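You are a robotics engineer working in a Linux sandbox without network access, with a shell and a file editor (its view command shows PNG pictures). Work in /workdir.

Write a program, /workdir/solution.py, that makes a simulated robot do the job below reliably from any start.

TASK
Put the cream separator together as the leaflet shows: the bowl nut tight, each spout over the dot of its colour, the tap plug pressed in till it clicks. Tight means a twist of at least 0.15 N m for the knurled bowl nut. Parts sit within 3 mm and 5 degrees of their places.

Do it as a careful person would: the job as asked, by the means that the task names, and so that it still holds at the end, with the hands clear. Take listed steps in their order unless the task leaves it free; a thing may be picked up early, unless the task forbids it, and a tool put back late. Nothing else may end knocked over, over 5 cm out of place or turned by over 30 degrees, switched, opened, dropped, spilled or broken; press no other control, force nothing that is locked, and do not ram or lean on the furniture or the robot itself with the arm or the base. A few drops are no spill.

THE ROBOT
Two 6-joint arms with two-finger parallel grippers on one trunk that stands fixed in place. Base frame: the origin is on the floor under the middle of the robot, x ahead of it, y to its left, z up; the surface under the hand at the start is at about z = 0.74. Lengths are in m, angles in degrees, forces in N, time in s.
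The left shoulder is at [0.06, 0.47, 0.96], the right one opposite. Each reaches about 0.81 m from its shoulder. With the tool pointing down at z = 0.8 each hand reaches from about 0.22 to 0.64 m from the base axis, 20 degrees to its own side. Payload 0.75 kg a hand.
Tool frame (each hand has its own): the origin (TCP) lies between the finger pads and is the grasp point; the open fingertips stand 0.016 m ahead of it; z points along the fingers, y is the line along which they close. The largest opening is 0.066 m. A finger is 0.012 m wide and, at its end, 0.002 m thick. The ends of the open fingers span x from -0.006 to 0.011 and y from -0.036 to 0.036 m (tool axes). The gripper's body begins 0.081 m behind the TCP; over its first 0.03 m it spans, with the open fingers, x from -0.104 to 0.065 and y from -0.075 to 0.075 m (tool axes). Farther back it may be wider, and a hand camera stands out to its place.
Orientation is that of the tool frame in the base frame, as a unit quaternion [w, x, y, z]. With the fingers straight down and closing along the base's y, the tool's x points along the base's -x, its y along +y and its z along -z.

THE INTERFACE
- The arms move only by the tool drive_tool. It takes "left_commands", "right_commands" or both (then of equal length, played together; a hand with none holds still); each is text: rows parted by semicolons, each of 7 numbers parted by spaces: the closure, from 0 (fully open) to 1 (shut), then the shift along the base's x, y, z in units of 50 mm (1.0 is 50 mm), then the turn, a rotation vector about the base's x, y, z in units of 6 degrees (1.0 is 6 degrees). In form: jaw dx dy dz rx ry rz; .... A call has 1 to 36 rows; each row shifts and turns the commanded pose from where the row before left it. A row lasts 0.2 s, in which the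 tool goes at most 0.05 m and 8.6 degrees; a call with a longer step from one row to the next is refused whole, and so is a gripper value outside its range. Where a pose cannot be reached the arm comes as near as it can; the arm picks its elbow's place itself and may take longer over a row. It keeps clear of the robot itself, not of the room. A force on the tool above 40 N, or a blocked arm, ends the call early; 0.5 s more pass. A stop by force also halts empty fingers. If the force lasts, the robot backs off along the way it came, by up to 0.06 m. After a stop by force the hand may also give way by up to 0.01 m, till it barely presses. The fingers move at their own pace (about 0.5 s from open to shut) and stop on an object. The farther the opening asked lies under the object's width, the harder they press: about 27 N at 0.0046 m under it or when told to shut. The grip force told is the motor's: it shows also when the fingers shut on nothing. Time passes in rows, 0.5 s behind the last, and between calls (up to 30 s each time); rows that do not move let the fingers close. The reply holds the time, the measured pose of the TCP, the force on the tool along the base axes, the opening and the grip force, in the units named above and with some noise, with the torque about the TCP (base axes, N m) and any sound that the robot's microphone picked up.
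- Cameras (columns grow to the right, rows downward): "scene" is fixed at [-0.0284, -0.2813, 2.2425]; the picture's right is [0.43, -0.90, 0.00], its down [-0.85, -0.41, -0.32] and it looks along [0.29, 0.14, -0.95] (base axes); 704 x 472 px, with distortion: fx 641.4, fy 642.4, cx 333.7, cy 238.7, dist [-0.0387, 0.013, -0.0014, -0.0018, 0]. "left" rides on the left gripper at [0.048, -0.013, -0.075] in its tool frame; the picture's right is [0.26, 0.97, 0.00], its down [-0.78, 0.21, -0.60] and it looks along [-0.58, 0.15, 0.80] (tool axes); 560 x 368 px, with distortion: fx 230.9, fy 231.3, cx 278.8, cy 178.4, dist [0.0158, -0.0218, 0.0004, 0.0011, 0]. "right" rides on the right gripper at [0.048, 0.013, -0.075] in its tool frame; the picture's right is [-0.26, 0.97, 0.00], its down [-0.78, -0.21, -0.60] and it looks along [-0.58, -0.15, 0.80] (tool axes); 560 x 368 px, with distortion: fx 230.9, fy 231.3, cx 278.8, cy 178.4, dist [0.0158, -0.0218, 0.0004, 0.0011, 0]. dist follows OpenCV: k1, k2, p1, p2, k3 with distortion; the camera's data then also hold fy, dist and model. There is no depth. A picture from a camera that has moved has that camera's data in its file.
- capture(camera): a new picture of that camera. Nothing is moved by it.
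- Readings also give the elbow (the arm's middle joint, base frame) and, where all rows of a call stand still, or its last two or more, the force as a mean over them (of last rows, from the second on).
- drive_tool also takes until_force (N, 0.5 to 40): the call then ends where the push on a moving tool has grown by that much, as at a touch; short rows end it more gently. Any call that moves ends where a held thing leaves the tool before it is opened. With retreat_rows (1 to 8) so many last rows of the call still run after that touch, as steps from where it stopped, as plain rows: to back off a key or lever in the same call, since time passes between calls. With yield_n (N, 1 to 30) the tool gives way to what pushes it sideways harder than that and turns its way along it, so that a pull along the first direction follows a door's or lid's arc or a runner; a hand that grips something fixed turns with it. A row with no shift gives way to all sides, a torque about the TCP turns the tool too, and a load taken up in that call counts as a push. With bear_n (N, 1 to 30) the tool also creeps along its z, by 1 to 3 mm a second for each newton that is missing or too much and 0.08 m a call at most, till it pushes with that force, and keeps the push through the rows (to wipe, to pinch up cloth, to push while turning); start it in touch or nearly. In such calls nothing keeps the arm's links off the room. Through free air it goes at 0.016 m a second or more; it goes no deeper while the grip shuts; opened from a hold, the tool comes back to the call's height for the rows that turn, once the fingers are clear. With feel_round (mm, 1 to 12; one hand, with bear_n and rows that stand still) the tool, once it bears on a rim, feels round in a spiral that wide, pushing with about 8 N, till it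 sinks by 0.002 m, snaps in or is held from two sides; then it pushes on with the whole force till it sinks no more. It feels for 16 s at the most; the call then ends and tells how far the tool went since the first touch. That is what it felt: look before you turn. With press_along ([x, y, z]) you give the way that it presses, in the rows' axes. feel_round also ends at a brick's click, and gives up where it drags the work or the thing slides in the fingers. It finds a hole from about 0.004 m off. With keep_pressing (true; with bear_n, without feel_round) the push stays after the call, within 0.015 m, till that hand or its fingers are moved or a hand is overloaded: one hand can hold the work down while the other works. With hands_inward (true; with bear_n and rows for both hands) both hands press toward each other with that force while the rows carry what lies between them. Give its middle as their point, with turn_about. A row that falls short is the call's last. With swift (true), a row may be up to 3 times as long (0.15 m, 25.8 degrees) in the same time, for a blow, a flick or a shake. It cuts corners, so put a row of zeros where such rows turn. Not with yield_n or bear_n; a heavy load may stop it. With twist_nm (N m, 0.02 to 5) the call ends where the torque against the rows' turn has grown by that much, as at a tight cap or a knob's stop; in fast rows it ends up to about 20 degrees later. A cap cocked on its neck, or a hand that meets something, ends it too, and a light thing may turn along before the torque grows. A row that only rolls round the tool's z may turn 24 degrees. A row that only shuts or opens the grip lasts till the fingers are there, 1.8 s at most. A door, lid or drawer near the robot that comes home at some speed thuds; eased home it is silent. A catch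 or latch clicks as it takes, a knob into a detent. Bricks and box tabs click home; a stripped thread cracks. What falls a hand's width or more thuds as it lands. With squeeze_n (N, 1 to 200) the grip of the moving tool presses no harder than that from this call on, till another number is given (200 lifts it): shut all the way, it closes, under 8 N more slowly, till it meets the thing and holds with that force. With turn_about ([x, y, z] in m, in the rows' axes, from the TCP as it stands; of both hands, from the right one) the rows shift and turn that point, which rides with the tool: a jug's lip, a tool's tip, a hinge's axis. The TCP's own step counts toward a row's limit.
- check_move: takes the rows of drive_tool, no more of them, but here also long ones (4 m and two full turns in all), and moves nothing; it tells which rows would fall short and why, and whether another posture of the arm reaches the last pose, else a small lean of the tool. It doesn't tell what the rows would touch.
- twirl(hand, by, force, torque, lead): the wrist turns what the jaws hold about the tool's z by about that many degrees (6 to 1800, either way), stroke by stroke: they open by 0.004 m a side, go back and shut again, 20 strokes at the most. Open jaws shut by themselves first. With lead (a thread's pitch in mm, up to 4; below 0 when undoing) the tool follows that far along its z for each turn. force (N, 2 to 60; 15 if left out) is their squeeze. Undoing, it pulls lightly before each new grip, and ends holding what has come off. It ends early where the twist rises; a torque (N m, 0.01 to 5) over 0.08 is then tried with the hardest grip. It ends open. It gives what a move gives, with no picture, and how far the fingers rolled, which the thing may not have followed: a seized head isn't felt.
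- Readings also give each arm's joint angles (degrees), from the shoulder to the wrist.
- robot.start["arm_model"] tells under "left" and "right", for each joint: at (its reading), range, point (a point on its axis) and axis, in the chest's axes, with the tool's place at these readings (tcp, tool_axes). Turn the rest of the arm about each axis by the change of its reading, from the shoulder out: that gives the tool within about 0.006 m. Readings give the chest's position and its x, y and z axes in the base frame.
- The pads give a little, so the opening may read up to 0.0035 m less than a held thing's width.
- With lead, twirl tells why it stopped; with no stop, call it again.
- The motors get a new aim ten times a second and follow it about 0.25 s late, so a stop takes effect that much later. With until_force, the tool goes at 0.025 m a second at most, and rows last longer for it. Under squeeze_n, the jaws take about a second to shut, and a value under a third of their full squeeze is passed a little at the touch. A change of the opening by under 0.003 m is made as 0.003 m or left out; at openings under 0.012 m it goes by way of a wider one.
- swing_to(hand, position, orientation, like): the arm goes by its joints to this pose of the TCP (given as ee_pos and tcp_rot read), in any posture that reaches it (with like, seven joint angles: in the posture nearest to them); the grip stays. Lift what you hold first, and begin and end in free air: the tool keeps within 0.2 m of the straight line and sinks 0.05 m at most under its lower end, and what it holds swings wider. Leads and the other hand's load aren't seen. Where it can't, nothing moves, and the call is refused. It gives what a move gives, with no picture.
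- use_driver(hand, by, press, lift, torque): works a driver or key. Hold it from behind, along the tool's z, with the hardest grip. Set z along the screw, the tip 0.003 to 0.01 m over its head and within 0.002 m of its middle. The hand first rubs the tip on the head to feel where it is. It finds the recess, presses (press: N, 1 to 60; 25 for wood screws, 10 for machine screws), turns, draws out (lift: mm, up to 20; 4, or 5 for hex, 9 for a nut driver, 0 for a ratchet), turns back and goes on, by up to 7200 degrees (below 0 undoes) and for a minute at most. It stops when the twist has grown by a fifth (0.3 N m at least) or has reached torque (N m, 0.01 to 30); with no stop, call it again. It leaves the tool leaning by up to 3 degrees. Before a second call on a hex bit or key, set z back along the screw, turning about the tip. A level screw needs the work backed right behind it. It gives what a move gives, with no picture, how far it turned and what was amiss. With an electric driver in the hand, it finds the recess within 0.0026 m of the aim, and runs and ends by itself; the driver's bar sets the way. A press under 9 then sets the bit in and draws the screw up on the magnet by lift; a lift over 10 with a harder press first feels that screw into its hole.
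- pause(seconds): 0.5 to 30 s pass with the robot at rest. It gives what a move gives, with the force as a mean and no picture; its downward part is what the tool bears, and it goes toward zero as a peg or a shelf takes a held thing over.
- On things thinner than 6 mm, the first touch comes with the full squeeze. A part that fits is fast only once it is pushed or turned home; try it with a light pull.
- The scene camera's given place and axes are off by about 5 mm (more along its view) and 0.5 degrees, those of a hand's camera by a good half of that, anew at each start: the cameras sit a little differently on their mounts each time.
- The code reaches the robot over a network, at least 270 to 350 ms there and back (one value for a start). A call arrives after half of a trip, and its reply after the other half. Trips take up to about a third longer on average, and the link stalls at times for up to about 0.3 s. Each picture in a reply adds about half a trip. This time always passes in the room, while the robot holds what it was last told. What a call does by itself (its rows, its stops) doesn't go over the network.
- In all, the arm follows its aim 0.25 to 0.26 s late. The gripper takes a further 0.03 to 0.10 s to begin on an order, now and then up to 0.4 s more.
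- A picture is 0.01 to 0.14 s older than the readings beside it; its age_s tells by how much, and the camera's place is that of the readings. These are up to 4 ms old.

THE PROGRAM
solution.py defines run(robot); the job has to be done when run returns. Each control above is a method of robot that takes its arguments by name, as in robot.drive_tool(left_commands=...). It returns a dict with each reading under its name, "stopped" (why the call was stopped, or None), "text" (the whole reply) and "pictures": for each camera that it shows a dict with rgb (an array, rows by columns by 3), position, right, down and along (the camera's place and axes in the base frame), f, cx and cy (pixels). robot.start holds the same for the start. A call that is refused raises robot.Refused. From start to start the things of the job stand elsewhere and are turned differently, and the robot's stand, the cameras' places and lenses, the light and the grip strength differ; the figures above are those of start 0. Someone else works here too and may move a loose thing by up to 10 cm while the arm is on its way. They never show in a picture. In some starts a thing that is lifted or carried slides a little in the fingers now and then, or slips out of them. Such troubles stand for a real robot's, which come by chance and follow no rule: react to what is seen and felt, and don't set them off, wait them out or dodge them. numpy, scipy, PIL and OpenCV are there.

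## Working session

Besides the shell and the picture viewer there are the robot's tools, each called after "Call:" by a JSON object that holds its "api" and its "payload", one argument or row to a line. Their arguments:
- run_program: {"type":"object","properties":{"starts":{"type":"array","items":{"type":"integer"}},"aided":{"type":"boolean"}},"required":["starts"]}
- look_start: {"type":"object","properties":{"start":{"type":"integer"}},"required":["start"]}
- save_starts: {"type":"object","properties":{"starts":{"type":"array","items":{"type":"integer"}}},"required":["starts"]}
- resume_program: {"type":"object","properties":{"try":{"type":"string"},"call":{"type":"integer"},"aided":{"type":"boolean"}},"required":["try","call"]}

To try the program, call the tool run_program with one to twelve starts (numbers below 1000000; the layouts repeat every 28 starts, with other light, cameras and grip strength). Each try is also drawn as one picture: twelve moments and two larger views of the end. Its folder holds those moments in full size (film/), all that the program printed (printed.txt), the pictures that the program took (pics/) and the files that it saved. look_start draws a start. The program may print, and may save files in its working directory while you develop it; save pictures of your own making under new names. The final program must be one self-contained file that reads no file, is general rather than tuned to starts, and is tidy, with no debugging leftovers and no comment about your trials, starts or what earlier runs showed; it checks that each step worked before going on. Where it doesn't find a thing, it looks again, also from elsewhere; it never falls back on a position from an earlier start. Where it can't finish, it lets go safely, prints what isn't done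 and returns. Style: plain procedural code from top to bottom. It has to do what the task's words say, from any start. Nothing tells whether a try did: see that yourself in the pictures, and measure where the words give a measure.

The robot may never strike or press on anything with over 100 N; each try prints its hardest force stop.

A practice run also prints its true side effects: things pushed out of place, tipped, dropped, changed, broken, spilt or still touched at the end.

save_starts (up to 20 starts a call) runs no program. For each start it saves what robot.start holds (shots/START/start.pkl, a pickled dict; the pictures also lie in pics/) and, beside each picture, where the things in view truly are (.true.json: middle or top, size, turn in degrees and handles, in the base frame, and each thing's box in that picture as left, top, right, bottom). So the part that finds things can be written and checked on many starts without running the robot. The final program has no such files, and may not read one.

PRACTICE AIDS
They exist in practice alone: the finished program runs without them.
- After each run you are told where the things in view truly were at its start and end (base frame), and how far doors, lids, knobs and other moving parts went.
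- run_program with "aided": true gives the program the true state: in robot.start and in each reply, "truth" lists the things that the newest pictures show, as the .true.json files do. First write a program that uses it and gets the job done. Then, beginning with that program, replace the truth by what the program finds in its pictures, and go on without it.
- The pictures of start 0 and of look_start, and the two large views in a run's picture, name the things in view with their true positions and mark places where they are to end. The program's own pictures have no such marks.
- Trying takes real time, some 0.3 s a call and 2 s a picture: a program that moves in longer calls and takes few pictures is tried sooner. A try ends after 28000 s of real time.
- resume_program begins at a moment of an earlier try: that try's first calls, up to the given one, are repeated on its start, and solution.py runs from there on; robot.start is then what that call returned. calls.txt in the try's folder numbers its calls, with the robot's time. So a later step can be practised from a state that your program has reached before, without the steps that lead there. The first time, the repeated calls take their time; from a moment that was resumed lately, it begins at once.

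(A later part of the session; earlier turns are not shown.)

```bash
cd /workdir; cat src/g_room.py src/h_plan.py
```

```text
# ---------------------------------------------------------------- keeping clear

FIELD = 60

# Balls that fill a finger (x, distance from the pad, z, radius) and the rest of the hand (x, y, z, radius), in mm.
FINGER_BALLS = np.array([[1, 1, 14, 1.5], [7, 1.5, 15, 1.5], [-3, 3, 3, 3.5], [8, 4, 3, 4.5],
                         [-9, 7, -12, 6.5], [9, 9, -12, 8.5], [-15, 10, -27, 9], [13, 14, -27, 12],
                         [-21, 15, -43, 14], [17, 18, -43, 16], [-10, 18, -60, 19], [10, 18, -60, 19]]) * MM
HAND_BALLS = np.array([[x, y, -79, 21] for x in (-10, 10) for y in range(-60, 61, 24)]
                      + [[36, 0, -84, 16], [54, -13, -79, 16], [54, 13, -79, 16], [-78, 0, -114, 38],
                         [-42, 0, -118, 26], [0, 0, -115, 38], [0, 0, -155, 38], [0, 0, -200, 45]]) * MM
FOREARM_BALLS = np.array([[0, 0, -behind, 46] for behind in range(0, 281, 40)]) * MM


def fixtures():
    """What stands up round the spindle: the stand's fittings, the leaflet, the jug and the wall."""
    if not known('stand'):
        return []
    stand = pose_of('stand')
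    jug, wall = ((290, 430), (-560, -400), (0, 190)), ((440, 600), (-900, 900), (0, 900))
    return [box(stand, *ranges) for ranges in FITTINGS + [jug, wall]] + STATE['leaflet']


def furniture():
    """The fixtures with the robot's deck, the stand's plate and the rack."""
    plate = [box(pose_of('stand'), *PLATE)] if known('stand') else []
    return fixtures() + plate + STATE['rack'] + [box(frame(), (-300, 190), (-620, 620), (0, 835))]


def distance_field(outline):
    """Distances from a solid of revolution on a 1 mm grid of radius and height."""
    corners = np.rint(np.r_[[[-0.002, outline[0, 1]]], outline, [[-0.002, outline[-1, 1]]]] / MM + [0, FIELD]).astype(np.int32)
    outside = np.ones(corners.max(0)[::-1] + FIELD, np.uint8)
    cv2.fillPoly(outside, [corners], 0)
    return (cv2.distanceTransform(outside, cv2.DIST_L2, 5) - cv2.distanceTransform(1 - outside, cv2.DIST_L2, 5)) * MM


FIELDS = {kind: [distance_field(solid['outline']) for solid in solids] for kind, solids in SHAPES.items()}


def gaps(poses, balls, skip=()):
    """For each pose of a set of balls, the least room between them and anything round about."""
    poses = np.asarray(poses)
    points = balls[:, :3] @ poses[:, :3, :3].transpose(0, 2, 1) + poses[:, None, :3, 3]
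    low, high = points.min((0, 1)), points.max((0, 1))
    room = points[..., 2] - TABLE
    for back, half in furniture():
        beyond = np.abs(carry(back, points)) - half
        room = np.minimum(room, np.linalg.norm(np.maximum(beyond, 0), axis=-1) + np.minimum(beyond.max(-1), 0))
    for name, thing in THINGS.items():
        T = pose_of(name)
        far = np.linalg.norm(T[:3, 3] - np.clip(T[:3, 3], low, high)) > REACH[thing['kind']] + FIELD * MM
        if name in skip or thing['lost'] or thing['parent'] in ARMS or far:
            continue
        for solid, field in zip(SHAPES[thing['kind']], FIELDS[thing['kind']]):
            x, y, z = np.moveaxis(carry(invert(T @ solid['place']), points) / MM, -1, 0)
            rows = np.clip(z + FIELD + 0.5, 0, field.shape[0] - 1).astype(int)
            columns = np.minimum(np.hypot(x, y) + 0.5, field.shape[1] - 1).astype(int)
            distance = field[rows, columns]
            room = np.minimum(room, np.where(distance < (FIELD - 3) * MM, distance, 1))
    return (room - balls[:, 3]).min(1)


def apart(poses, balls, other_poses, other_balls):
    """The least room between two sets of balls, for each pair of their poses."""
    mine = np.concatenate([carry(T, balls[:, :3]) for T in poses])
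    room = [(cdist(mine, carry(T, other_balls[:, :3])) - other_balls[:, 3]).min(1) for T in other_poses]
    return (np.reshape(room, (len(other_poses), len(poses), -1)) - balls[:, 3]).min(2).T


def forearm_pose(hand, q):
    """A frame at the wrist whose z runs along the forearm, away from the elbow."""
    return frame(linkage(hand, q)[2][3], about_z(q[0]) @ about_y(q[1] + q[2]))


def arm_parts(hand, joints):
    return ([tool_pose(hand, q) for q in joints], moving_balls(hand)), ([forearm_pose(hand, q) for q in joints], FOREARM_BALLS)


def arm_room(hand, joints):
    """The least room round the hand, its load and the forearm at each posture."""
    return np.min([gaps(*part) for part in arm_parts(hand, joints)], axis=0)


def arms_apart(hand, joints, other_joints):
    """The least room between one arm at each posture and the other at any of its postures."""
    pairs = itertools.product(arm_parts(hand, joints), arm_parts(other_hand(hand), other_joints))
    return np.min([apart(*mine, *theirs) for mine, theirs in pairs], axis=(0, 2))


def other_hand(hand):
    return 'left' if hand == 'right' else 'right'


def hand_balls(width):
    fingers = FINGER_BALLS + [0, width / 2, 0, 0]
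    return np.r_[fingers, fingers * [1, -1, 1, 1], HAND_BALLS]


def thing_balls(kind, T):
    """Points all over a thing's surface."""
    angles, rings = np.arange(12) * np.pi / 6, []
    for solid in SHAPES[kind]:
        outline = np.r_[solid['outline'][:1] * [0.1, 1], solid['outline']]
        pitch = 0.008 if kind == 'plug' else 0.02
        for a, b in zip(outline, outline[1:]):
            for r, z in np.linspace(a, b, int(np.hypot(*(b - a)) / pitch) + 2)[1:]:
                rings.append(carry(T @ solid['place'], np.c_[r * np.cos(angles), r * np.sin(angles), np.full(12, z)]))
    return np.pad(np.concatenate(rings), ((0, 0), (0, 1)))


def held_by(hand):
    return next((name for name, thing in THINGS.items() if thing['parent'] == hand), None)


def moving_balls(hand):
    """The hand with what it holds."""
    name, balls = held_by(hand), hand_balls(max(ARMS[hand]['width'], OPENING * (1 - ARMS[hand]['jaw'])))
    return balls if name is None else np.r_[balls, thing_balls(THINGS[name]['kind'], THINGS[name]['T'])]


def note_rack():
    """The board, pegs and bars that the discs and the ring lie on stay obstacles when those are gone."""
    names = [name for name in DISCS + ['top disc', 'ring'] if not THINGS[name]['lost']]
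    places = np.array([pose_of(name)[:3, 3] * [1, 1, 0] + TABLE * UP for name in names])
    steps = (places[:, None] - places)[..., :2].reshape(-1, 2) @ [1, 1j]
    yaw = np.angle((steps[np.abs(np.abs(steps) - 0.09) < 0.015] ** 4).sum()) / 4
    board, peg = [((-46, 46), (-46, 46), (0, 8))], [((-8, 8), (-8, 8), (0, 46))]
    bars = [((-20, -14), (-38, 38), (0, 18)), ((14, 20), (-38, 38), (0, 18))]
    STATE['rack'] = [box(frame(place, about_z(yaw)), *ranges) for name, place in zip(names, places)
                     for ranges in (bars if name == 'ring' else peg) + board]


# ---------------------------------------------------------------- going places

def within_limits(q):
    return q is not None and (q > JOINT_LOW).all() and (q < JOINT_HIGH).all()


def eased(count):
    """Parts of a way for so many rows, with a soft start and a softer end."""
    speeds = np.minimum(np.minimum(np.arange(1, count + 1) / 2, np.arange(count, 0, -1) / 3), 1)
    return np.cumsum(speeds) / speeds.sum()


def line(hand, T, pace=0.012, start=None):
    """Joint readings along the straight way to a pose, as far as it can be reached."""
    start = tool_pose(hand) if start is None else start
    step = difference(T, start)
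    length = max(np.linalg.norm(step[:3]), 0.2 * np.linalg.norm(step[3:]))
    path = []
    for part in eased(int(length / pace) + (3 if length > pace else 1)):
        q = readings_for(hand, nudged(start, part * step))
        if q is None or q[2] < JOINT_LOW[2] - 6 * DEG or np.abs(q - (path or [ARMS[hand]['q']])[-1]).max() > 40 * DEG:
            break
        path.append(q)
    return path


def move(hand, path, **options):
    demand(path, 'the arm cannot reach there')
    reply = follow(hand, path, **options)
    demand(not reply['stopped'], reply['stopped'])


def glide(hand, T, pace=0.012):
    move(hand, line(hand, T, pace))


def settle(hand, T, point, sideways, upward):
    """Corrects the hand till a point of it is that near its place, or as low as what lies under it allows."""
    for attempt in range(7):
        if ARMS[hand]['borne'] > 16:
            relax(hand)
            T = shifted(T, (tool_pose(hand)[2, 3] + 0.5 * MM - T[2, 3]) * UP)
        amiss = carry(T, point) - carry(tool_pose(hand), point)
        level = abs(amiss[2]) < upward * (1 + attempt / 6)
        if attempt == 6 or level and np.linalg.norm(amiss[:2]) < sideways * (1 + attempt / 6):
            return
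        glide(hand, shifted(T, -amiss[2] * UP) if level else T)


def bent_way(hand, end, bends):
    """The joints' way to a posture, bent near its start and near its end, and how much room it lacks at worst."""
    start, t = ARMS[hand]['q'], np.linspace(0, 1, 41)[:, None]
    path = start + (end - start) * t * t * (3 - 2 * t) + 3 * t * (1 - t) * ((1 - t) * bends[0] + t * bends[1])
    if (path < np.min([JOINT_LOW, start, end], 0) - DEG).any() or (path > np.max([JOINT_HIGH, start, end], 0) + DEG).any():
        return path, np.inf, bends
    gone = distances_along(hand, path)
    room = np.minimum(arm_room(hand, path), arms_apart(hand, path, [ARMS[other_hand(hand)]['q']]))
    wanted = np.minimum(np.minimum(room[0] + 0.25 * gone, room[-1] + 0.25 * (gone[-1] - gone)) - 4 * MM, 25 * MM)
    return path, (wanted - room).max(), bends


def arch(hand, end, trials=0):
    """A way to a posture that arches as high as the things on it call for; where that fails, other bends are tried."""
    best, chance = (None, np.inf, None), np.random.default_rng(0)
    for lift in np.array([0, 5, 10, 16, 24, 34, 46, 60]) * DEG:
        if best[1] > 0:
            best = min(best, bent_way(hand, end, np.array([[0, -lift, 0, 0, 0, 0]] * 2)), key=lambda way: way[1])
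    for _ in range(trials):
        if best[1] > 3 * MM:
            bends = 0.9 * best[2] + chance.normal(size=(2, 6)) * chance.uniform(2, 12) * DEG
            best = min(best, bent_way(hand, end, bends), key=lambda way: way[1])
    return best[:2]


def distances_along(hand, path):
    places = np.array([forward(hand, q)[:3, 3] for q in path])
    return np.r_[0, np.cumsum(np.linalg.norm(np.diff(places, axis=0), axis=1))]


def travel(hand, T):
    """Goes to a pose by the joints."""
    end = readings_for(hand, T)
    demand(end is not None, 'the arm cannot reach there')
    path, lacking = arch(hand, end, 300)
    record('travel', hand, lacking, 0)  #dbg
    demand(lacking < 20 * MM, 'there is no clear way')
    steps = np.maximum(np.diff(distances_along(hand, path)) / 0.03, np.abs(np.diff(path, axis=0)).max(1) / (5 * DEG))
    effort = np.r_[0, np.cumsum(steps + 1e-6)]
    parts = eased(int(effort[-1]) + 3) * effort[-1]
    move(hand, list(np.array([np.interp(parts, effort, joint) for joint in path.T]).T))


def set_jaw(hand, width, squeeze=200):
    arm = ARMS[hand]
    arm['jaw'] = float(np.clip(1 - width / OPENING, 0, 1))
    return send(hand, [arm['aim']] * 2, squeeze_n=squeeze)


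def relax(hand):
    """Takes the motors' aims back to where the joints are, so that the hand no longer presses."""
    arm = ARMS[hand]
    arm['way'] = np.zeros(6)
    return send(hand, [arm['q'] + lead(hand, arm['q'], arm['way'])] * 2)


def press(hand, q, point, force, shift):
    """From the posture q, pushes down on a point with so many newtons and moves it sideways by a shift."""
    arm, J = ARMS[hand], jacobian(hand, q, point)
    torques = J[:3].T @ (-force * UP)
    arm['way'] = np.sign(torques) * (np.abs(torques) > 0.03 * force)
    aim = q + torques / STIFFNESS + np.linalg.solve(J, np.r_[shift, 0, 0, 0]) + lead(hand, q, arm['way'])
    return send(hand, [(arm['aim'] + aim) / 2, aim, aim])


def lift_off(hand):
    """Ends a push and raises the hand briskly by the shoulder alone, so that it drags nothing sideways."""
    arm = ARMS[hand]
    arm['way'] = np.array([0, -1.0, 0, 0, 0, 0])
    raised = arm['q'] + 3 * DEG * arm['way']
    return send(hand, [arm['q'] + lead(hand, arm['q'], np.zeros(6))] + [raised + lead(hand, raised, arm['way'])] * 2)


def park(hand):
    home = frame([0.36, 0.45 * SIDE[hand], 1.03], leaning(0, 10 * DEG))
    if np.linalg.norm(tool_pose(hand)[:3, 3] - home[:3, 3]) > 0.08:
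        travel(hand, home)


def make_way(hand, poses):
    """Takes the other arm back if it stands near these poses or the way to the first of them."""
    joints = [q for q in (readings_for(hand, T) for T in poses) if q is not None]
    other = other_hand(hand)
    if joints and arms_apart(hand, joints + list(arch(hand, joints[0])[0][10:]), [ARMS[other]['q']]).min() < 0.022:
        park(other)


# ---------------------------------------------------------------- choosing grips

# Where a part is held (radius, height) and how far along the pads; the opening to come with, to hold and to let go, in mm;
# how far the fingers may lean from the part's axis, in degrees; and whether they pinch it by its end faces.
# A part's later grips are makeshifts.
Grip = collections.namedtuple('Grip', 'radius height along opening width release tilts endwise',
                              defaults=[range(0, 66, 5), False])
DISC_GRIPS = [Grip(0, 1.5, 10, 66, 59, 66), Grip(0, 1.5, 14.5, 66, 59, 66, range(0, 26, 5))]
GRIPS = {
    'base': [Grip(0, 52, 4, 46, 15.6, 30)],
    'ring': [Grip(32.4, height, 11.5, 17, 5.3, 12.8) for height in (6.5, 9)],
    'disc': DISC_GRIPS,
    'top disc': DISC_GRIPS,
    'hood': [Grip(0, 62, 10, 58, 32.4, 46)],
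    'nut': [Grip(0, 8, 11, 52, 28.4, 42)],
    'blue spout': [Grip(48.9, 54, 11, 26, 6.2, 28)],
    'yellow spout': [Grip(48.9, 41, -2.5, 26, 6.2, 28)],
    'chamber': [Grip(48.9, 45, -2.5, 26, 6.2, 28)],
    'float': [Grip(0, 21, 10, 34, 13.8, 26, tilts) for tilts in (range(0, 41, 5), (45, 50, 55))],
    'tank': [Grip(78.1, 77, -4.5, 24, 3.8, 26)],
    'plug': [Grip(0, 73, 9, 40, 23.4, 37, range(30, 151, 10)), Grip(0, 43, 12, 36, 10.1, 24, range(20, 151, 10)),
             Grip(0, 16, 13, 36, 15.2, 27, range(20, 151, 10)), Grip(0, 73, 12.5, 35, 23.4, 35, range(20, 151, 10)),
             Grip(0, 73, 19.5, 36, 18.3, 30, (76, 82, 88), True)],
}
PAD_X = 3.3 * MM
TURNS = [frame(R=about_z(angle)) for angle in np.arange(0, 360, 15) * DEG]


def pad_point(grip):
    return np.array([PAD_X, 0, grip.along * MM])


def grip_pose(grip, tilt, side=1):
    """The tool's pose in a part's frame."""
    R = leaning(0, tilt * DEG) @ about_z(grip.endwise * np.pi / 2)
    return frame(np.array([0, side * grip.radius, grip.height]) * MM - R @ pad_point(grip), R)


def backed(T, distance):
    return shifted(T, -distance * T[:3, 2])


def posture_cost(q):
    if not within_limits(q):
        return np.inf
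    stretch = (0.29 / np.sin((q[2] - ELBOW_BEND) / 2)) ** 2
    q = q / DEG
    return stretch + (max(35 - q[4], 0) / 20) ** 2 + (q[3] / 130) ** 4 + (q[5] / 150) ** 4 + (q[4] / 125) ** 8


def visit_costs(hand, skip, poses, rise, width):
    """How awkward it is to come to each pose along the fingers and to go up from it."""
    costs, stops, forearms = np.zeros(len(poses)), [], []
    for index, T in enumerate(poses):
        joints = []
        for stop in (T, backed(T, 0.05), shifted(T, rise * UP)):
            if costs[index] < np.inf:
                joints.append(readings_for(hand, stop) if T[2, 2] < 0.2 else None)
                costs[index] = max(costs[index], posture_cost(joints[-1]))
        if costs[index] < np.inf:
            stops += [T, backed(T, 0.02), backed(T, 0.05), shifted(T, rise / 2 * UP), shifted(T, rise * UP)]
            forearms.append(forearm_pose(hand, joints[0]))
    if stops:
        room = gaps(stops, hand_balls(width), skip).reshape(len(forearms), -1).min(1)
        room = np.minimum(room, gaps(forearms, FOREARM_BALLS, skip) - 10 * MM)
        costs[costs < np.inf] += np.where(room > -2 * MM, 2 * np.exp(-np.maximum(room, -0.01) / (4 * MM)), np.inf)
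    return costs


def all_holds(kind):
    """Every way of holding a part, each with the tool's poses all round the part's axis."""
    holds = []
    for (rank, grip), hand in itertools.product(enumerate(GRIPS[kind]), SIDE):
        for tilt, sign, side in itertools.product(grip.tilts, (1, -1), (1, -1) if grip.radius else (1,)):
            extra = 0.5 * rank if kind == 'plug' else 1.5 * rank + ((sign * tilt - 25) / 35) ** 2
            holds.append({'hand': hand, 'grip': grip, 'poses': [way @ grip_pose(grip, sign * tilt, side) for way in TURNS],
                          'costs': np.full(len(TURNS), extra), 'cost': extra})
            holds[-1]['tilt'] = sign * tilt  #dbg
    return holds


def with_costs(name, hold, role, poses, costs):
    """Adds a visit to a hold. A round part can be picked and placed from different sides, a spout cannot."""
    if name not in DOTS:
        return dict(hold, cost=hold['cost'] + costs.min(), **{role: poses[costs.argmin()]})
    costs = hold['costs'] + costs
    return dict(hold, costs=costs, cost=costs.min(), pick=poses[costs.argmin()], place=poses[costs.argmin()])


def picking(name, holds, start, limit=np.inf):
    """Those holds that can take a part from a pose, the best first. Grips that have missed are shunned.

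    The plug may be gripped askew, unless it is bound for the tap.
    """
    able = []
    for hold in (hold for hold in holds if hold['cost'] < limit):
        grip, slender = hold['grip'], name == 'plug' and hold['grip'].height < 60
        skews = [0, -20, 20, -40, 40, -55, 55] if slender else [0, -15, 15]
        skews = np.array(skews if name == 'plug' and 'place' not in hold else [0])
        swings = [frame(grip.height * MM * UP, turn(skew * DEG * start[2, :3])) @ frame(-grip.height * MM * UP) for skew in skews]
        poses = np.array([swing @ T for swing in swings for T in hold['poses']])
        rise = 0.005 if name == 'plug' else 0.05
        costs = visit_costs(hold['hand'], [] if slender else [name], start @ poses, rise, grip.opening * MM)
        costs += np.repeat(skews / (35 if slender else 18), len(TURNS)) ** 2
        for T in STATE['missed']:
            costs += 2 * np.exp(-4 * np.square((start @ poses - T) * [1, 1, 1, 30]).sum((1, 2)))
        if name == 'plug' and costs.min() < np.inf:
            closing = np.r_[hand_balls(grip.width * MM), hand_balls((grip.width + grip.opening) / 2 * MM)]
            room = gaps(start @ poses, closing, [name])
            costs += np.where(room > -2 * MM, 0.5 * np.exp(-np.maximum(room, -0.01) / (2 * MM)), np.inf)
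        able.append(with_costs(name, hold, 'pick', poses, costs))
    return sorted((hold for hold in able if hold['cost'] < limit), key=lambda hold: hold['cost'])


def placing(name, holds, goal, rise, limit=np.inf):
    """Those holds that can bring a part down to a goal from so high, the best first."""
    able = [with_costs(name, hold, 'place', hold['poses'],
                       visit_costs(hold['hand'], [name], [goal @ T for T in hold['poses']], rise, hold['grip'].release * MM))
            for hold in holds if hold['cost'] < limit]
    return sorted((hold for hold in able if hold['cost'] < limit), key=lambda hold: hold['cost'])
```

```bash
cd /workdir; cat src/j_watch.py src/d_belief.py src/c_shapes.py src/b_arm.py
```

```text
# ---------------------------------------------------------------- watching the machine

# What a part goes onto; how high over the table its foot is when it is home, when it clears the machine,
# when it begins to fit and when it is let go; and how far off centre it may then be. All in mm.
Seat = collections.namedtuple('Seat', 'onto home clear entry release slack')
SEATS = {'base': Seat('stand', 88, 126, 112, 90.5, 2.5), 'ring': Seat('base', 92.8, 187, 99, 98, 1.2),
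         **{name: Seat('base', 98 + 4 * index, 187, 151, 110 + 4 * index, 3) for index, name in enumerate(DISCS)},
         'top disc': Seat('base', 122, 187, 151, 130, 3), 'hood': Seat('base', 97.8, 187, 128, 100.5, 2.5),
         'nut': Seat('base', 173, 189, 177, 176.2, 1.1), 'blue spout': Seat('stand', 89, 190, 97, 93.5, 2.5),
         'yellow spout': Seat('blue spout', 139, 190, 147, 148.5, 1.1), 'chamber': Seat('yellow spout', 173, 194, 181, 182, 1.1),
         'float': Seat('chamber', 184, 230, 190, 187, 1.8), 'tank': Seat('chamber', 211, 234, 219, 220.5, 1.1),
         'plug': Seat('tank', 223, 305, 237, 229, 2.5)}
CUPS = ['blue spout', 'yellow spout', 'chamber', 'tank']


def seat_of(name, height=None):
    """A part's pose when it is home, or straight above that. The cups have play and are kept toward the spindle."""
    stand, seat = pose_of('stand'), SEATS[name]
    below = pose_of(seat.onto)[:3, 3]
    rise = (seat.home if height is None else height) - (SEATS[seat.onto].home if seat.onto in SEATS else 0)
    inward = np.clip(stand[:2, 3] - below[:2], -0.4 * MM, 0.4 * MM) * (name in CUPS)
    yaw = np.arctan2(DOTS[name][1], DOTS[name][0]) if name in DOTS else 0
    return frame(below + np.r_[inward, rise * MM], stand[:3, :3] @ about_z(yaw))


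def misfit(name, height=None):
    """How far a part is from home: sideways and upward in mm, tilted and turned in degrees."""
    T = invert(seat_of(name, height)) @ pose_of(name)
    turned = np.arctan2(T[1, 0], T[0, 0]) if name in DOTS else 0
    return np.array([np.hypot(*T[:2, 3]) / MM, T[2, 3] / MM, np.arccos(min(T[2, 2], 1)) / DEG, turned / DEG])


def mounted(name):
    return known(name) and THINGS[name]['parent'] == 'stand'


def tower():
    """The stand and those parts on it that may still show."""
    parts = [name for name in SEATS if mounted(name)]
    cups = [name for name in parts if SEATS[name].onto not in ('stand', 'base') or name in DOTS]
    return ['stand'] + (cups if len(cups) > 1 else [name for name in parts if name == 'base' or name in parts[-2:]])


def shown_edges(view, name, T):
    """The edge points of a thing at the pose T that a view would show, in the thing's own frame."""
    seen = invert(camera_pose(view)) @ T
    points = visible_edges(view, THINGS[name]['kind'], seen, 8.0)[0]
    return points[uncovered(view, name, carry(seen, points))]


def pipe_merit(view, name, T=None):
    points = shown_edges(view, name, pose_of(name) if T is None else T)
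    return np.log((np.hypot(points[:, 0], points[:, 1]) > 0.08).sum() + 2) + 0.5 * np.log(len(points) + 5)


def seat_merit(view, name):
    """How much a view shows of a part's seat, of the machine below it and of the spouts' pipes."""
    below = sum(len(shown_edges(view, part, pose_of(part))) for part in tower() if part != name)
    pipes = sum(pipe_merit(view, spout) for spout in DOTS if mounted(spout))
    pipes += 2 * pipe_merit(view, name, seat_of(name, SEATS[name].entry)) if name in DOTS else 0
    return np.log(len(shown_edges(view, name, seat_of(name))) + 5) + 0.6 * np.log(below + 20) + 0.2 * pipes


def take_post(hand, middle, size, merit, busy=()):
    """Sends a hand where its view of a place has most merit, clear of the other hand and its poses of work."""
    other = other_hand(hand)
    busy_joints = [ARMS[other]['q']] + [q for q in (readings_for(other, T) for T in busy) if q is not None]
    ahead = np.arctan2(*(middle - shoulder(hand))[1::-1])
    posts = [tool_pose(hand)] if ARMS[hand]['jaw'] == 0 else []
    stays, ARMS[hand]['jaw'], choices = len(posts), 0.0, []
    for distance, tilt, azimuth in itertools.product((0.17, 0.23), (42, 26, 10, 58), (0, -25, 25, -55, 55)):
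        R = leaning(ahead + azimuth * DEG, tilt * DEG)
        posts.append(frame(middle - R @ carry(camera_mount(hand), (distance + size) * np.array([0, -0.24, 0.97])), R))
    for index, T in enumerate(posts):
        if index - stays in (15, 20) and len(choices) > 4:
            break
        q = readings_for(hand, T)
        if posture_cost(q) < np.inf and arm_room(hand, [q])[0] > 0.02 and arms_apart(hand, [q], busy_joints)[0] > 0.026:
            view = blank_view(hand, q)
            view['other_hand'] = (busy[0] if busy else tool_pose(other)), view['other_hand'][1]
            choices.append((merit(view) - 0.15 * posture_cost(q) + 0.35 * (index < stays), index))
    for _, index in sorted(choices, reverse=True):
        if index < stays:
            return
        if arch(hand, readings_for(hand, posts[index]))[1] < 6 * MM:
            note('post', hand, index, len(choices))  #dbg
            return travel(hand, posts[index])
    note('no post', hand)  #dbg
    park(hand)


def face_seat(hand, name, busy=()):
    size = max(footprint(name)[1], footprint(SEATS[name].onto)[1])
    take_post(hand, seat_of(name)[:3, 3] + 0.02 * UP, size, lambda view: seat_merit(view, name), busy)


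def loosen(name, spread, pivot=None):
    """Allows for a thing having shifted by so much, and turned about a point, since it was last seen."""
    thing = THINGS[name]
    steps = np.eye(6) if pivot is None else step_twists(np.eye(3), pivot - thing['T'][:3, 3])
    STATE['P'][np.ix_(thing['slot'], thing['slot'])] += steps * np.square(spread) @ steps.T


def loosen_turn(name, angle, pivot):
    """Allows for a held thing having swung about a line through a point, along its own axis."""
    thing = THINGS[name]
    step = step_twists(np.eye(3), pivot - thing['T'][:3, 3])[:, 3:] @ thing['T'][:3, 2] * angle
    STATE['P'][np.ix_(thing['slot'], thing['slot'])] += np.outer(step, step)


def loosen_cups():
    """Whatever touches the cups may slide them within their play and spin them."""
    for level, name in enumerate(filter(mounted, CUPS), 1):
        loosen(name, spread_of(0.45 * np.sqrt(level), 0.1, 0.1, 3 if name in DOTS else 0))


def hunt(view, name, pivot, least=0.45, shift=3, tip=4):
    """Fits a thing that may have shifted and tipped about a point by more than a single fit would find."""
    thing, start = THINGS[name], THINGS[name]['T']
    steps = step_twists(np.eye(3), pivot - start[:3, 3]) * np.repeat([shift * MM, tip * DEG], 3)
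    loosen(name, np.repeat([1.2 * MM, 1.5 * DEG], 3), pivot)
    best = -np.inf, start
    for index, guess in enumerate(np.random.default_rng(0).normal(size=(60, 6)) @ steps.T):
        thing['T'] = nudged(start, guess) if index % 3 == 2 or 0 < index < 20 else nudged(best[1], 0.5 * guess * (index > 0))
        fit = fit_pose(view, name)
        if fit is not None and fit['shown'] > 0.2:
            T = thing['T'] @ invert(fit['prior']) @ fit['T']
            strayed = np.linalg.norm(np.linalg.solve(steps, difference(T, start)))
            best = max(best, (fit['quality'] - 0.015 * strayed, T), key=lambda trial: trial[0])
    thing['T'] = best[1] if best[0] > least - 0.03 else start
    loosen(name, np.repeat([2 * MM, 2 * DEG], 3), pivot)
    return track(view, name, least, 1)


def view_machine(hand, skip=None):
    """Takes a picture and measures in it what shows of the machine."""
    view = photograph(hand)
    view['fits'] = []  #dbg
    for name in tower():
        if name != skip:
            track(view, name)
            view['fits'].append(last_quality())  #dbg
    return view


def watch(hand, name):
    """Measures a part against the machine in one picture."""
    before = misfit(name)  #dbg
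    view = view_machine(hand, name)
    fit = fit_pose(view, name)
    if fit and fit['count'] > 100 and fit['quality'] < 0.4:
        hunt(view, name, THINGS[name]['T'][:3, 3], 0.5, 5)
        note('watch hunts')  #dbg
    else:
        accept(view, name, fit, 0.4)
    note('watch', hand[0], name, last_quality(), view['fits'], before, misfit(name))  #dbg


# ---------------------------------------------------------------- what is known, as one Kalman filter

# An arm's errors: joint offsets, their wander with posture, sag, the camera's mount, the shoulder's place.
OFFSET, WANDER, SAG, MOUNT, ROOT = slice(0, 6), slice(6, 12), slice(12, 16), slice(16, 22), slice(22, 25)
ARM_SPREAD = np.r_[np.array([0.8, 0.8, 0.8, 2.5, 3, 3]) * DEG, np.array([0.08, 0.08, 0.1, 0.15, 0.15, 0.15]) * DEG,
                   np.full(4, 0.4 * DEG), np.full(3, 3 * MM), np.full(3, 0.2 * DEG), np.full(3, 1 * MM)]


def new_slot(spread):
    old = STATE['P']
    STATE['P'] = np.pad(old, (0, len(spread)))
    STATE['P'][len(old):, len(old):] = np.diag(np.square(spread))
    return np.arange(len(old), len(old) + len(spread))


def spread_of(sideways, upward, tilt, yaw=0.0):
    return np.array([sideways * MM, sideways * MM, upward * MM, tilt * DEG, tilt * DEG, yaw * DEG])


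def believe(name, T, spread, parent=None, kind=None):
    """Sets a thing's pose afresh, in the room or relative to a hand or to another thing."""
    if name not in THINGS:
        THINGS[name] = {'kind': kind or name, 'slot': new_slot(spread)}
    slot = THINGS[name]['slot']
    THINGS[name].update(T=T, parent=parent, lost=False)
    STATE['P'][slot] = 0
    STATE['P'][:, slot] = 0
    STATE['P'][np.ix_(slot, slot)] = np.diag(np.square(spread)) if np.ndim(spread) == 1 else spread


def known(name):
    return name in THINGS and not THINGS[name]['lost']


def joint_errors(hand, q):
    errors = ARMS[hand]['errors']
    return errors[OFFSET] + errors[WANDER] + np.r_[0, errors[SAG], 0] * gravity_levers(hand, q)


def tool_pose(hand, q=None):
    """Where the tool truly is at these readings."""
    q = ARMS[hand]['q'] if q is None else q
    return shifted(forward(hand, q + joint_errors(hand, q)), ARMS[hand]['errors'][ROOT])


def readings_for(hand, T):
    """The joint readings at which the tool truly has this pose, or None."""
    true = inverse(hand, shifted(T, -ARMS[hand]['errors'][ROOT]))
    return None if true is None else true - joint_errors(hand, true - ARMS[hand]['errors'][OFFSET])


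def camera_mount(hand):
    return nudged(ARMS[hand]['mount'], ARMS[hand]['errors'][MOUNT])


def camera_pose(view):
    return tool_pose(view['hand'], view['q']) @ camera_mount(view['hand'])


def pose_of(name, view=None):
    """The pose of a thing or a hand in the room, now or when the picture was taken."""
    if name is None:
        return frame()
    if name in ARMS:
        return tool_pose(name, view['q'] if view and view['hand'] == name else None)
    return pose_of(THINGS[name]['parent'], view) @ THINGS[name]['T']


def step_twists(R, centre):
    """Twists about the room's origin for shifts along the axes R and turns about them through a centre."""
    return np.block([[R, cross_matrix(centre) @ R], [np.zeros((3, 3)), R]])


def twists(name, view):
    """How each number in the filter moves a thing or a hand."""
    out = np.zeros((6, len(STATE['P'])))
    if name in ARMS:
        q, slot = view['q'] if view['hand'] == name else ARMS[name]['q'], ARMS[name]['slot']
        _, axes, pivots = linkage(name, q + joint_errors(name, q))
        joints = np.hstack([np.cross(pivots, axes), axes]).T
        out[:, slot[OFFSET]] = out[:, slot[WANDER]] = joints
        out[:, slot[SAG]] = (joints * gravity_levers(name, q))[:, 1:5]
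        out[:3, slot[ROOT]] = np.eye(3)
    elif name is not None:
        parent = THINGS[name]['parent']
        out = twists(parent, view)
        out[:, THINGS[name]['slot']] = step_twists(pose_of(parent, view)[:3, :3], pose_of(name, view)[:3, 3])
    return out


def predict(view, name):
    """The pose of a thing or a hand in the camera's frame, and how the filter's numbers nudge it."""
    hand, camera, T = view['hand'], camera_pose(view), pose_of(name, view)
    relative = twists(name, view) - twists(hand, view)
    relative[:, ARMS[hand]['slot'][MOUNT]] -= step_twists(tool_pose(hand, view['q'])[:3, :3], camera[:3, 3])
    return invert(camera) @ T, np.linalg.solve(step_twists(camera[:3, :3], T[:3, 3]), relative)


def correct(step):
    for arm in ARMS.values():
        arm['errors'] = arm['errors'] + step[arm['slot']]
    for thing in THINGS.values():
        thing['T'] = nudged(thing['T'], step[thing['slot']])


def absorb(view, name, fit):
    """Updates the filter with a pose fitted in a picture."""
    P, H, total = STATE['P'], fit['information'], np.zeros(len(STATE['P']))
    for _ in range(3):
        T, A = predict(view, name)
        gain = P @ A.T @ np.linalg.inv(np.eye(6) + H @ A @ P @ A.T)
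        step = gain @ (fit['pull'] + H @ (difference(fit['T'], T) + A @ total)) - total
        correct(step)
        total += step
        if np.abs(step).max() < 0.003:
            break
    P = P - gain @ H @ A @ P
    STATE['P'] = (P + P.T) / 2


def let_wander(hand, q):
    """The part of an arm's error that goes with its posture is forgotten as the arm moves."""
    arm = ARMS[hand]
    kept = np.exp(-np.linalg.norm(q - arm['seen_at']) / (50 * DEG) - 0.03)
    slot = arm['slot'][WANDER]
    arm['errors'][WANDER] *= kept
    STATE['P'][slot] *= kept
    STATE['P'][:, slot] *= kept
    STATE['P'][slot, slot] += (1 - kept ** 2) * ARM_SPREAD[WANDER] ** 2
    arm['seen_at'] = q


# ---------------------------------------------------------------- the parts

def body(outline, place=None, rounded=False):
    """A solid of revolution: (radius, height) corners in mm, up the outside and down the inside."""
    return {'outline': np.reshape(outline, (-1, 2)) * MM, 'place': frame() if place is None else place, 'rounded': rounded}


def box(place, x, y, z):
    """A box by its ranges in mm along the axes of a place."""
    ranges = np.array([x, y, z]) * MM
    return invert(place @ frame(ranges.mean(1))), (ranges[:, 1] - ranges[:, 0]) / 2


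def cup(height, inside):
    """A cup that stands with its foot lip in the chamfered rim of the one below."""
    return body([45, 0, 45, 7.8, 52, 7.8, 52, height, 47.3, height, 45.8, height - 1.5] + inside)


def pipe(height):
    return body([7, 56, 7, 117.5, 4.8, 117.5], frame(height * MM * UP, about_y(100.4 * DEG)))


DOTS = {'blue spout': np.array([-44, 62.5, 7.4]) * MM, 'yellow spout': np.array([-44, -62.5, 7.4]) * MM}
SHAPES = {
    'stand': [body([50.3, 7, 35.2, 20.3, 35.2, 61.3, 52, 75, 52, 96.8, 47.3, 96.8, 45.8, 95.3, 45.8, 75.7,
                    12.1, 75.7, 12.1, 88, 5, 88, 5, 111, 0, 111])],
    'base': [body([35.2, 0, 35.2, 4.8, 28.1, 4.8, 28.1, 8.8, 13, 8.8, 13, 30.2, 8, 30.2, 8, 73, 4.6, 74.6, 4.6, 87, 0, 87])],
    'ring': [body([29.8, 0, 35, 0, 35, 4.8, 29.8, 4.8, 29.8, 0])],
    'disc': [body([29.7, 0, 29.7, 2.6, 13, 24.6, 8.45, 24.6])],
    'top disc': [body([29.7, 0, 29.7, 2.6, 11.7, 24, 11.7, 34.7, 8.4, 34.7])],
    'hood': [body([35.1, 0, 35.1, 28, 16, 54.1, 16, 66, 8.2, 66])],
    'nut': [body([14.55, 0, 14.55, 13, 5, 13])],
    'blue spout': [cup(58, [45.8, 39, 42, 39, 42, 45, 38.9, 45, 38.9, 36, 45.8, 36, 45.8, 8, 42.5, 8, 42.5, 0, 45, 0]),
                   pipe(55.6)],
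    'yellow spout': [cup(42, [45.8, 15, 25, 15, 25, 21, 21.8, 21, 21.8, 12, 42.5, 12, 42.5, 0, 45, 0]), pipe(31.6)],
    'chamber': [cup(46, [45.8, 11, 30, 11, 30, 17, 27.8, 17, 27.8, 11, 3.5, 11])],
    'float': [body([25, 0, 25, 10, 23, 12, 7, 12, 7, 24, 5, 26, 0, 26], rounded=True)],
    'tank': [body([45, 0, 45, 8, 52, 8, 80, 50, 80, 80, 76.3, 80, 76.3, 50.2, 47.9, 11.1, 10, 11.1, 10, 26, 5.8, 26])],
    'holder': [body([24, 0, 24, 4.6, 12, 4.6, 12, 20, 4.4, 20])],
    'plug': [body([0, 0, 4.4, 0, 4.4, 14, 7.6, 14, 7.6, 18.2, 5.05, 18.2, 5.05, 63.7, 11.7, 63.7, 11.7, 82, 0, 82])],
}

# The stand's plate, and what rises from it: column, bridge, crank and handle. Ranges in mm from the spindle.
PLATE = (-72, 170), (-77, 77), (0, 7)
FITTINGS = [((90, 154), (-23, 23), (0, 126)), ((30, 90), (-20, 20), (0, 56)),
            ((113, 131), (-47, -23), (35, 112)), ((111, 133), (-100, -46), (33, 55))]

# The outline of a finger as its camera sees it, and two hulls round it: x, distance from the pad, z.
FINGER_EDGE = np.array([[-19.16, 5.12, -35.02], [-1.15, 0.15, 15.09], [8.54, 0.63, 16.58], [16.7, 19.3, -24.86]]) * MM
FINGERTIP = FINGER_EDGE[2] * [1, 0, 1]
FINGER_HULLS = [np.array([[-1.2, 0.1, 15.1], [8.5, 0.6, 16.6], [-30, 8.1, -65], [20.8, 28.6, -45.6], [-30, 33, -65]]) * MM,
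                np.array([[16, 23, -36], [23, 32, -39], [35, 5, -59], [32, 18, -78], [-19, 31, -70], [-30, 8.1, -65]]) * MM]


# ---------------------------------------------------------------- moving the arms

OPENING = 0.066
STICK = np.array([0.03, 0.10, 0.05, 0.08, 0.08, 0.15]) * DEG
STIFFNESS = np.array([100, 400, 430, 12, 57, 11.5])


def demand(condition, trouble):
    if not condition:
        raise RuntimeError(trouble)


def take_readings(reply):
    for hand, arm in ARMS.items():
        q = np.delete(reply[hand + '_joint angles'], 2) * DEG
        q[[0, 3, 5]] *= -SIDE[hand]
        tcp = forward(hand, q)[:3, 3]
        J = jacobian(hand, q, tcp)[:3]
        arm['q'] = q + J.T @ np.linalg.solve(J @ J.T + 0.03 * np.eye(3), reply[hand + '_ee_pos'] - tcp)
        arm['width'] = reply[hand + '_gripper_width']
        arm['squeeze'] = reply[hand + '_grip_force']  #dbg
        arm['borne'] = reply[hand + '_contact_force'][2]
    STATE['heard'] += reply.get('heard') or ''
    STATE['reply'] = reply  #dbg
    record('reply', dict({k: v for k, v in reply.items() if k not in ('pictures', 'truth', 'arm_model', 'text')}, call=CALLS[0], true=brief(reply.get('truth'))), {h: (a['q'], a.get('aim'), a.get('way')) for h, a in ARMS.items()})  #dbg
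    return reply


def lead(hand, q, way):
    """How far each motor's aim lies from its joint while that moves this way, by sag and friction."""
    load = gravity_levers(hand, q)
    friction = np.array([0.14, 0.40 + 0.95 * abs(load[1]), 0.42, 0.14, 0.22, 0.14])
    return (way * friction - load * [0, 1.6, 0.45, 0.3, 0.35, 0]) * DEG


def send(hand, aims, **options):
    """Plays motor aims, one row each; a step too long for a row is split. A stop brings both arms to rest."""
    arm, rows = ARMS[hand], []
    last = forward(hand, arm['aim'])
    for aim in aims:
        pose = forward(hand, aim)
        step = difference(pose, last)
        count = int(max(np.linalg.norm(step[:3]) / 0.049, np.linalg.norm(step[3:]) / (8.5 * DEG))) + 1
        row = np.r_[arm['jaw'], step[:3] / 0.05 / count, step[3:] / (6 * DEG) / count]
        rows += [' '.join('%.5f' % value for value in row)] * count
        last, arm['aim'] = pose, aim
    for first in range(0, len(rows), 36):
        reply = take_readings(STATE['robot'].drive_tool(**{hand + '_commands': '; '.join(rows[first:first + 36])}, **options))
        if reply['stopped']:
            for stopped, arm in ARMS.items():
                arm.update(way=np.zeros(6), aim=arm['q'] + lead(stopped, arm['q'], np.zeros(6)))
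            break
    return reply


def follow(hand, path, rest=1, free=True, **options):
    """Leads the joints along a path. A move in free air also shows where the aim has drifted to."""
    arm = ARMS[hand]
    held, aim, way, aims = arm['q'], arm['aim'], arm['way'], []
    moved, trust = np.zeros(6, bool), min(0.3 + np.abs(path[-1] - held).max() / (40 * DEG), 0.7)
    for q in path:
        moving = np.abs(q - held) > STICK
        new_way = np.where(moving, np.sign(q - held), way)
        ahead = lead(hand, q, new_way)
        if not aims and new_way[1] != way[1]:
            aims.append(np.where(moving, held + ahead, aim))
        held, aim, way = np.where(moving, q, held), np.where(moving, q + ahead, aim), new_way
        moved |= moving
        aims.append(aim)
    arm['way'] = way
    reply = send(hand, aims + [aim] * rest, **options)
    if free and not reply['stopped']:
        arm['aim'] = arm['aim'] + trust * moved * (arm['q'] - held)
    return reply
```

```bash
cd /workdir; cat dev/mont.py; cat dev/near.py; cat dev/lib.py; cat dev/mk.sh dev/um.sh; ls runs | tail -20; cat runs/036_start105/printed.txt runs/036_start110/printed.txt runs/036_start111/printed.txt
```

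```text
import sys, cv2, numpy as np
def mont(files, cols, out, scale=1.0, labels=None):
    ims=[cv2.imread(f) if isinstance(f,str) else f for f in files]
    ims=[cv2.resize(i,None,fx=scale,fy=scale,interpolation=cv2.INTER_CUBIC if scale>1 else cv2.INTER_AREA) for i in ims]
    h=max(i.shape[0] for i in ims); w=max(i.shape[1] for i in ims)
    rows=(len(ims)+cols-1)//cols
    M=np.zeros((rows*h,cols*w,3),np.uint8)
    for k,i in enumerate(ims):
        y,x=k//cols*h,k%cols*w
        M[y:y+i.shape[0],x:x+i.shape[1]]=i
        if labels: cv2.putText(M,str(labels[k]),(x+4,y+16),0,0.5,(0,255,0),1)
    cv2.imwrite(out,M)
if __name__=='__main__':
    out=sys.argv[1]; cols=int(sys.argv[2]); sc=float(sys.argv[3]); fs=sys.argv[4:]
    mont(fs,cols,out,sc,[f.replace('/pics','').replace('.png','')[-28:] for f in fs])
# near.py RUN x y z first last [n] : crops of the pictures that show a place
import sys, glob, json, cv2, numpy as np
sys.path.insert(0, '/workdir/dev'); from mont import mont
def crops(run, p, a, b, n=6):
    out = []
    for f in sorted(glob.glob('/workdir/runs/%s/pics/*.json' % run)):
        k = int(f.split('/')[-1].split('_')[0])
        if not a <= k <= b or 'scene' in f: continue
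        c = json.load(open(f)); v = np.array([c['right'], c['down'], c['along']]) @ (np.array(p) - c['position'])
        if v[2] < 0.05: continue
        u = v[:2] / v[2] * c['f'] + [c['cx'], c['cy']]
        if 40 < u[0] < 520 and 30 < u[1] < 300: out.append((np.linalg.norm(v), k, f, u))
    ims = []
    for d, k, f, u in sorted(sorted(out, key=lambda o: o[0])[:n], key=lambda o: o[1]):
        s = int(0.075 * 231 / d) + 25
        im = cv2.getRectSubPix(cv2.imread(f[:-4] + 'png'), (2 * s, 2 * s), tuple(map(float, u)))
        im = cv2.rotate(cv2.resize((255 * (im / 255.) ** .75).astype(np.uint8), (300, 300), interpolation=cv2.INTER_CUBIC), cv2.ROTATE_180)
        cv2.putText(im, '%s %d %.2f' % (run[-3:], k, d), (4, 16), 0, .55, (0, 255, 255), 2); ims.append(im)
    return ims
if __name__ == '__main__':
    mont(crops('036_start105', [.425, .137, .78], 270, 999, 5) + crops('036_start110', [.306, .198, .775], 230, 999, 5) + crops('036_start111', [.40, -.15, .87], 185, 250, 5) + crops('036_start111', [.39, -.14, .86], 250, 999, 5), 5, '/workdir/tmp/m.png')
import sys, glob, json, types
sys.path.insert(0, '/workdir/dev')
from mont import mont
for _f in sorted(glob.glob('/workdir/src/*.py')):
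    exec(compile(open(_f).read(), _f, 'exec'))
    if 'a_geo' in _f: exec(open('/workdir/dev/dbg.py').read())
def restore(snap):
    a, t, s = copy.deepcopy(snap); ARMS.clear(); ARMS.update(a); THINGS.clear(); THINGS.update(t); STATE.update(s); STATE['P'] = STATE['P'].astype(float); STATE.setdefault('missed', [])
def draw(view, fits, scale=2, gamma=0.7, text=None):
    im = cv2.resize((255 * (view['rgb'][..., ::-1] / 255.) ** gamma).astype(np.uint8), None, fx=scale, fy=scale, interpolation=cv2.INTER_CUBIC)
    for f in fits:
        if f:
            for u, g in zip(*f['drawn']): cv2.circle(im, tuple(int(x) for x in np.rint((u + .5) * scale - .5)), 1, (0, 255, 0) if g > 0.4 else (255, 0, 255), -1)
    im = cv2.rotate(im, cv2.ROTATE_180)
    if text: cv2.putText(im, text, (6, 24), 0, 0.7, (0, 255, 255), 2)
    return im
KIND = {'bowl base': 'base', 'sealing ring': 'ring', 'cone disc': 'disc', 'brass top disc': 'top disc', 'bowl hood': 'hood', 'skim milk spout': 'blue spout', 'cream spout': 'yellow spout', 'float chamber': 'chamber', 'milk float': 'float', 'milk tank': 'tank', 'knurled bowl nut': 'nut', 'tap plug': 'plug', 'tap stand': 'holder'}
def load_log(run): return pickle.load(open((glob.glob('/workdir/runs/' + run.rstrip('*')) or glob.glob(f'/workdir/runs/{run}'))[0] + '/log.pkl', 'rb'))
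def survey_views(L, n=12):
    P = [e for e in L if e[0] == 'picture'][:n]; restore(P[0][3]); V = []
    for e in P:
        for h in SIDE: ARMS[h]['q'] = e[3][0][h]['q']; ARMS[h]['width'] = e[3][0][h]['width']
        V.append(make_view(e[1], e[2]))
    return V
def overlay(view, names=None, scale=2, text=None, gamma=0.7):
    fits = []
    for name in names or THINGS:
        if THINGS[name]['lost']: continue
        T = predict(view, name)[0]
        if T[2, 3] < -0.1 or np.linalg.norm(T[:3, 3]) > 0.6: continue
        p, t = visible_edges(view, THINGS[name]['kind'], T); p = p[uncovered(view, name, carry(T, p))]
        fits.append({'drawn': (project(view, carry(T, p)), np.ones(len(p)))})
    return draw(view, fits, scale, gamma, text)
def plot(xs, ys, cs=None, title='', size=(330, 220), ylim=None, ystep=0.5):
    im = np.full((size[1], size[0], 3), 255, np.uint8); xs = np.asarray(xs, float); ys = np.asarray(ys, float)
    lo, hi = ylim or (ys.min() - 1e-3, ys.max() + 1e-3)
    X = lambda x: int(30 + (x - xs.min()) / (np.ptp(xs) + 1e-9) * (size[0] - 36)); Y = lambda y: int(size[1] - 6 - (y - lo) / (hi - lo) * (size[1] - 26))
    for g in np.arange(np.ceil(lo / ystep) * ystep, hi, ystep):
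        cv2.line(im, (30, Y(g)), (size[0], Y(g)), (220, 220, 220)); cv2.putText(im, '%g' % round(g, 3), (0, Y(g) + 3), 0, 0.35, (0, 0, 0))
    for i, (x, y) in enumerate(zip(xs, ys)): cv2.circle(im, (X(x), Y(y)), 2, (0, 0, 0) if cs is None else cs[i], -1)
    cv2.putText(im, title, (32, 13), 0, 0.45, (0, 0, 0)); return im
def at_call(L, call):
    """Restores the state at a picture and gives its view and truth."""
    e = [e for e in L if e[0] == 'picture' and e[5] == call][0]
    restore(e[3]); STATE.setdefault('heard', '')
    for a in ARMS.values(): a.setdefault('borne', 0)
    t = e[4]
    return make_view(e[1], e[2]), e[1], (t['things'] if isinstance(t, dict) else t)
#!/bin/bash
# mk.sh "python expr for PARTS" ["RESUME tuple"] : dev build
cd /workdir; (sed '/^def run(robot)/,$d' src/z_run.py; echo "PARTS = $1"; echo "RESUME = ${2:-None}"; cat ${MAIN:-dev/xmain.py}) > tmp/main.py; dev/build.sh tmp/main.py
python - <<P
s=open('/workdir/solution.py').read(); a="for attempt in range(8):\n        try:"; assert a in s
open('/workdir/solution.py','w').write(s.replace(a,a.replace("8",'${TRIES:-3}')))
P
#!/bin/bash
# the real flow with logs
cd /workdir; cat src/z_run.py dev/umain_tail.py > tmp/main.py; dev/build.sh tmp/main.py
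034_start49
034_start50
034_start51
034_start55
034_start64
034_start73
034_start81
035_start51
036_start105
036_start106
036_start107
036_start108
036_start109
036_start110
036_start111
036_start112
036_start113
036_start114
036_start115
036_start116
Trouble in trying to fit the ring: it does not sit right.
Trouble in trying to fit the ring: it does not sit right.
Trouble in trying to fit the ring: the grip missed it.
Trouble in trying to fit the top disc: stopped in row 8 (left hand): the held thing left the tool; the commanded pose is now the measured one.
Trouble in trying to fit the top disc: the top disc is nowhere to be seen.
Trouble in trying to fit the top disc: no hand can bring it home.
Trouble in trying to fit the top disc: no hand can bring it home.
Trouble in trying to fit the top disc: no hand can bring it home.
Trouble in trying to fit the top disc: no hand can bring it home.
Trouble in trying to fit the top disc: no hand can bring it home.
Trouble in trying to fit the top disc: no hand can bring it home.
Stopped: no hand can bring it home. Not done: fit the top disc, fit the hood, fit the nut, tighten the nut, bring the plug within reach, fit the blue spout, set the spouts over their dots, fit the yellow spout, fit the chamber, fit the float, fit the tank, fit the plug, press in the plug, centre the cups and check the spouts.
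Trouble in trying to fit the ring: it does not sit right.
Trouble in trying to fit the disc 5: stopped in row 10 (left hand): the held thing left the tool; the commanded pose is now the measured one.
Trouble in trying to fit the disc 5: the disc 5 is nowhere to be seen.
Trouble in trying to fit the disc 5: the disc 5 is nowhere to be seen.
Trouble in trying to fit the disc 5: the disc 5 is nowhere to be seen.
Trouble in trying to fit the disc 5: the disc 5 is nowhere to be seen.
Trouble in trying to fit the disc 5: the disc 5 is nowhere to be seen.
Trouble in trying to fit the disc 5: the disc 5 is nowhere to be seen.
Trouble in trying to fit the disc 5: the disc 5 is nowhere to be seen.
Stopped: the disc 5 is nowhere to be seen. Not done: fit the disc 5, fit the disc 6, fit the top disc, fit the hood, fit the nut, tighten the nut, bring the plug within reach, fit the blue spout, set the spouts over their dots, fit the yellow spout, fit the chamber, fit the float, fit the tank, fit the plug, press in the plug, centre the cups and check the spouts.
Trouble in trying to fit the disc 4: stopped in row 8 (left hand): the held thing left the tool; the commanded pose is now the measured one.
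Trouble in trying to fit the disc 4: stopped in row 3 (left hand): the force on the tool passed its limit at 40 N (the readings are from after the stop); the commanded pose is now the measured one.
Trouble in trying to fit the disc 4: stopped in row 3 (left hand): the force on the tool passed its limit at 40 N (the readings are from after the stop); the commanded pose is now the measured one.
Trouble in trying to fit the disc 4: stopped in row 4 (left hand): the force on the tool passed its limit at 40 N (the readings are from after the stop); the commanded pose is now the measured one.
Trouble in trying to fit the disc 4: stopped in row 5 (left hand): the force on the tool passed its limit at 40 N (the readings are from after the stop); the commanded pose is now the measured one.
Trouble in trying to fit the disc 4: the grip missed it.
Trouble in trying to fit the disc 4: a part is no longer where it was.
Trouble in trying to fit the disc 4: it does not sit right.
Stopped: it does not sit right. Not done: fit the disc 4, fit the disc 5, fit the disc 6, fit the top disc, fit the hood, fit the nut, tighten the nut, bring the plug within reach, fit the blue spout, set the spouts over their dots, fit the yellow spout, fit the chamber, fit the float, fit the tank, fit the plug, press in the plug, centre the cups and check the spouts.
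```

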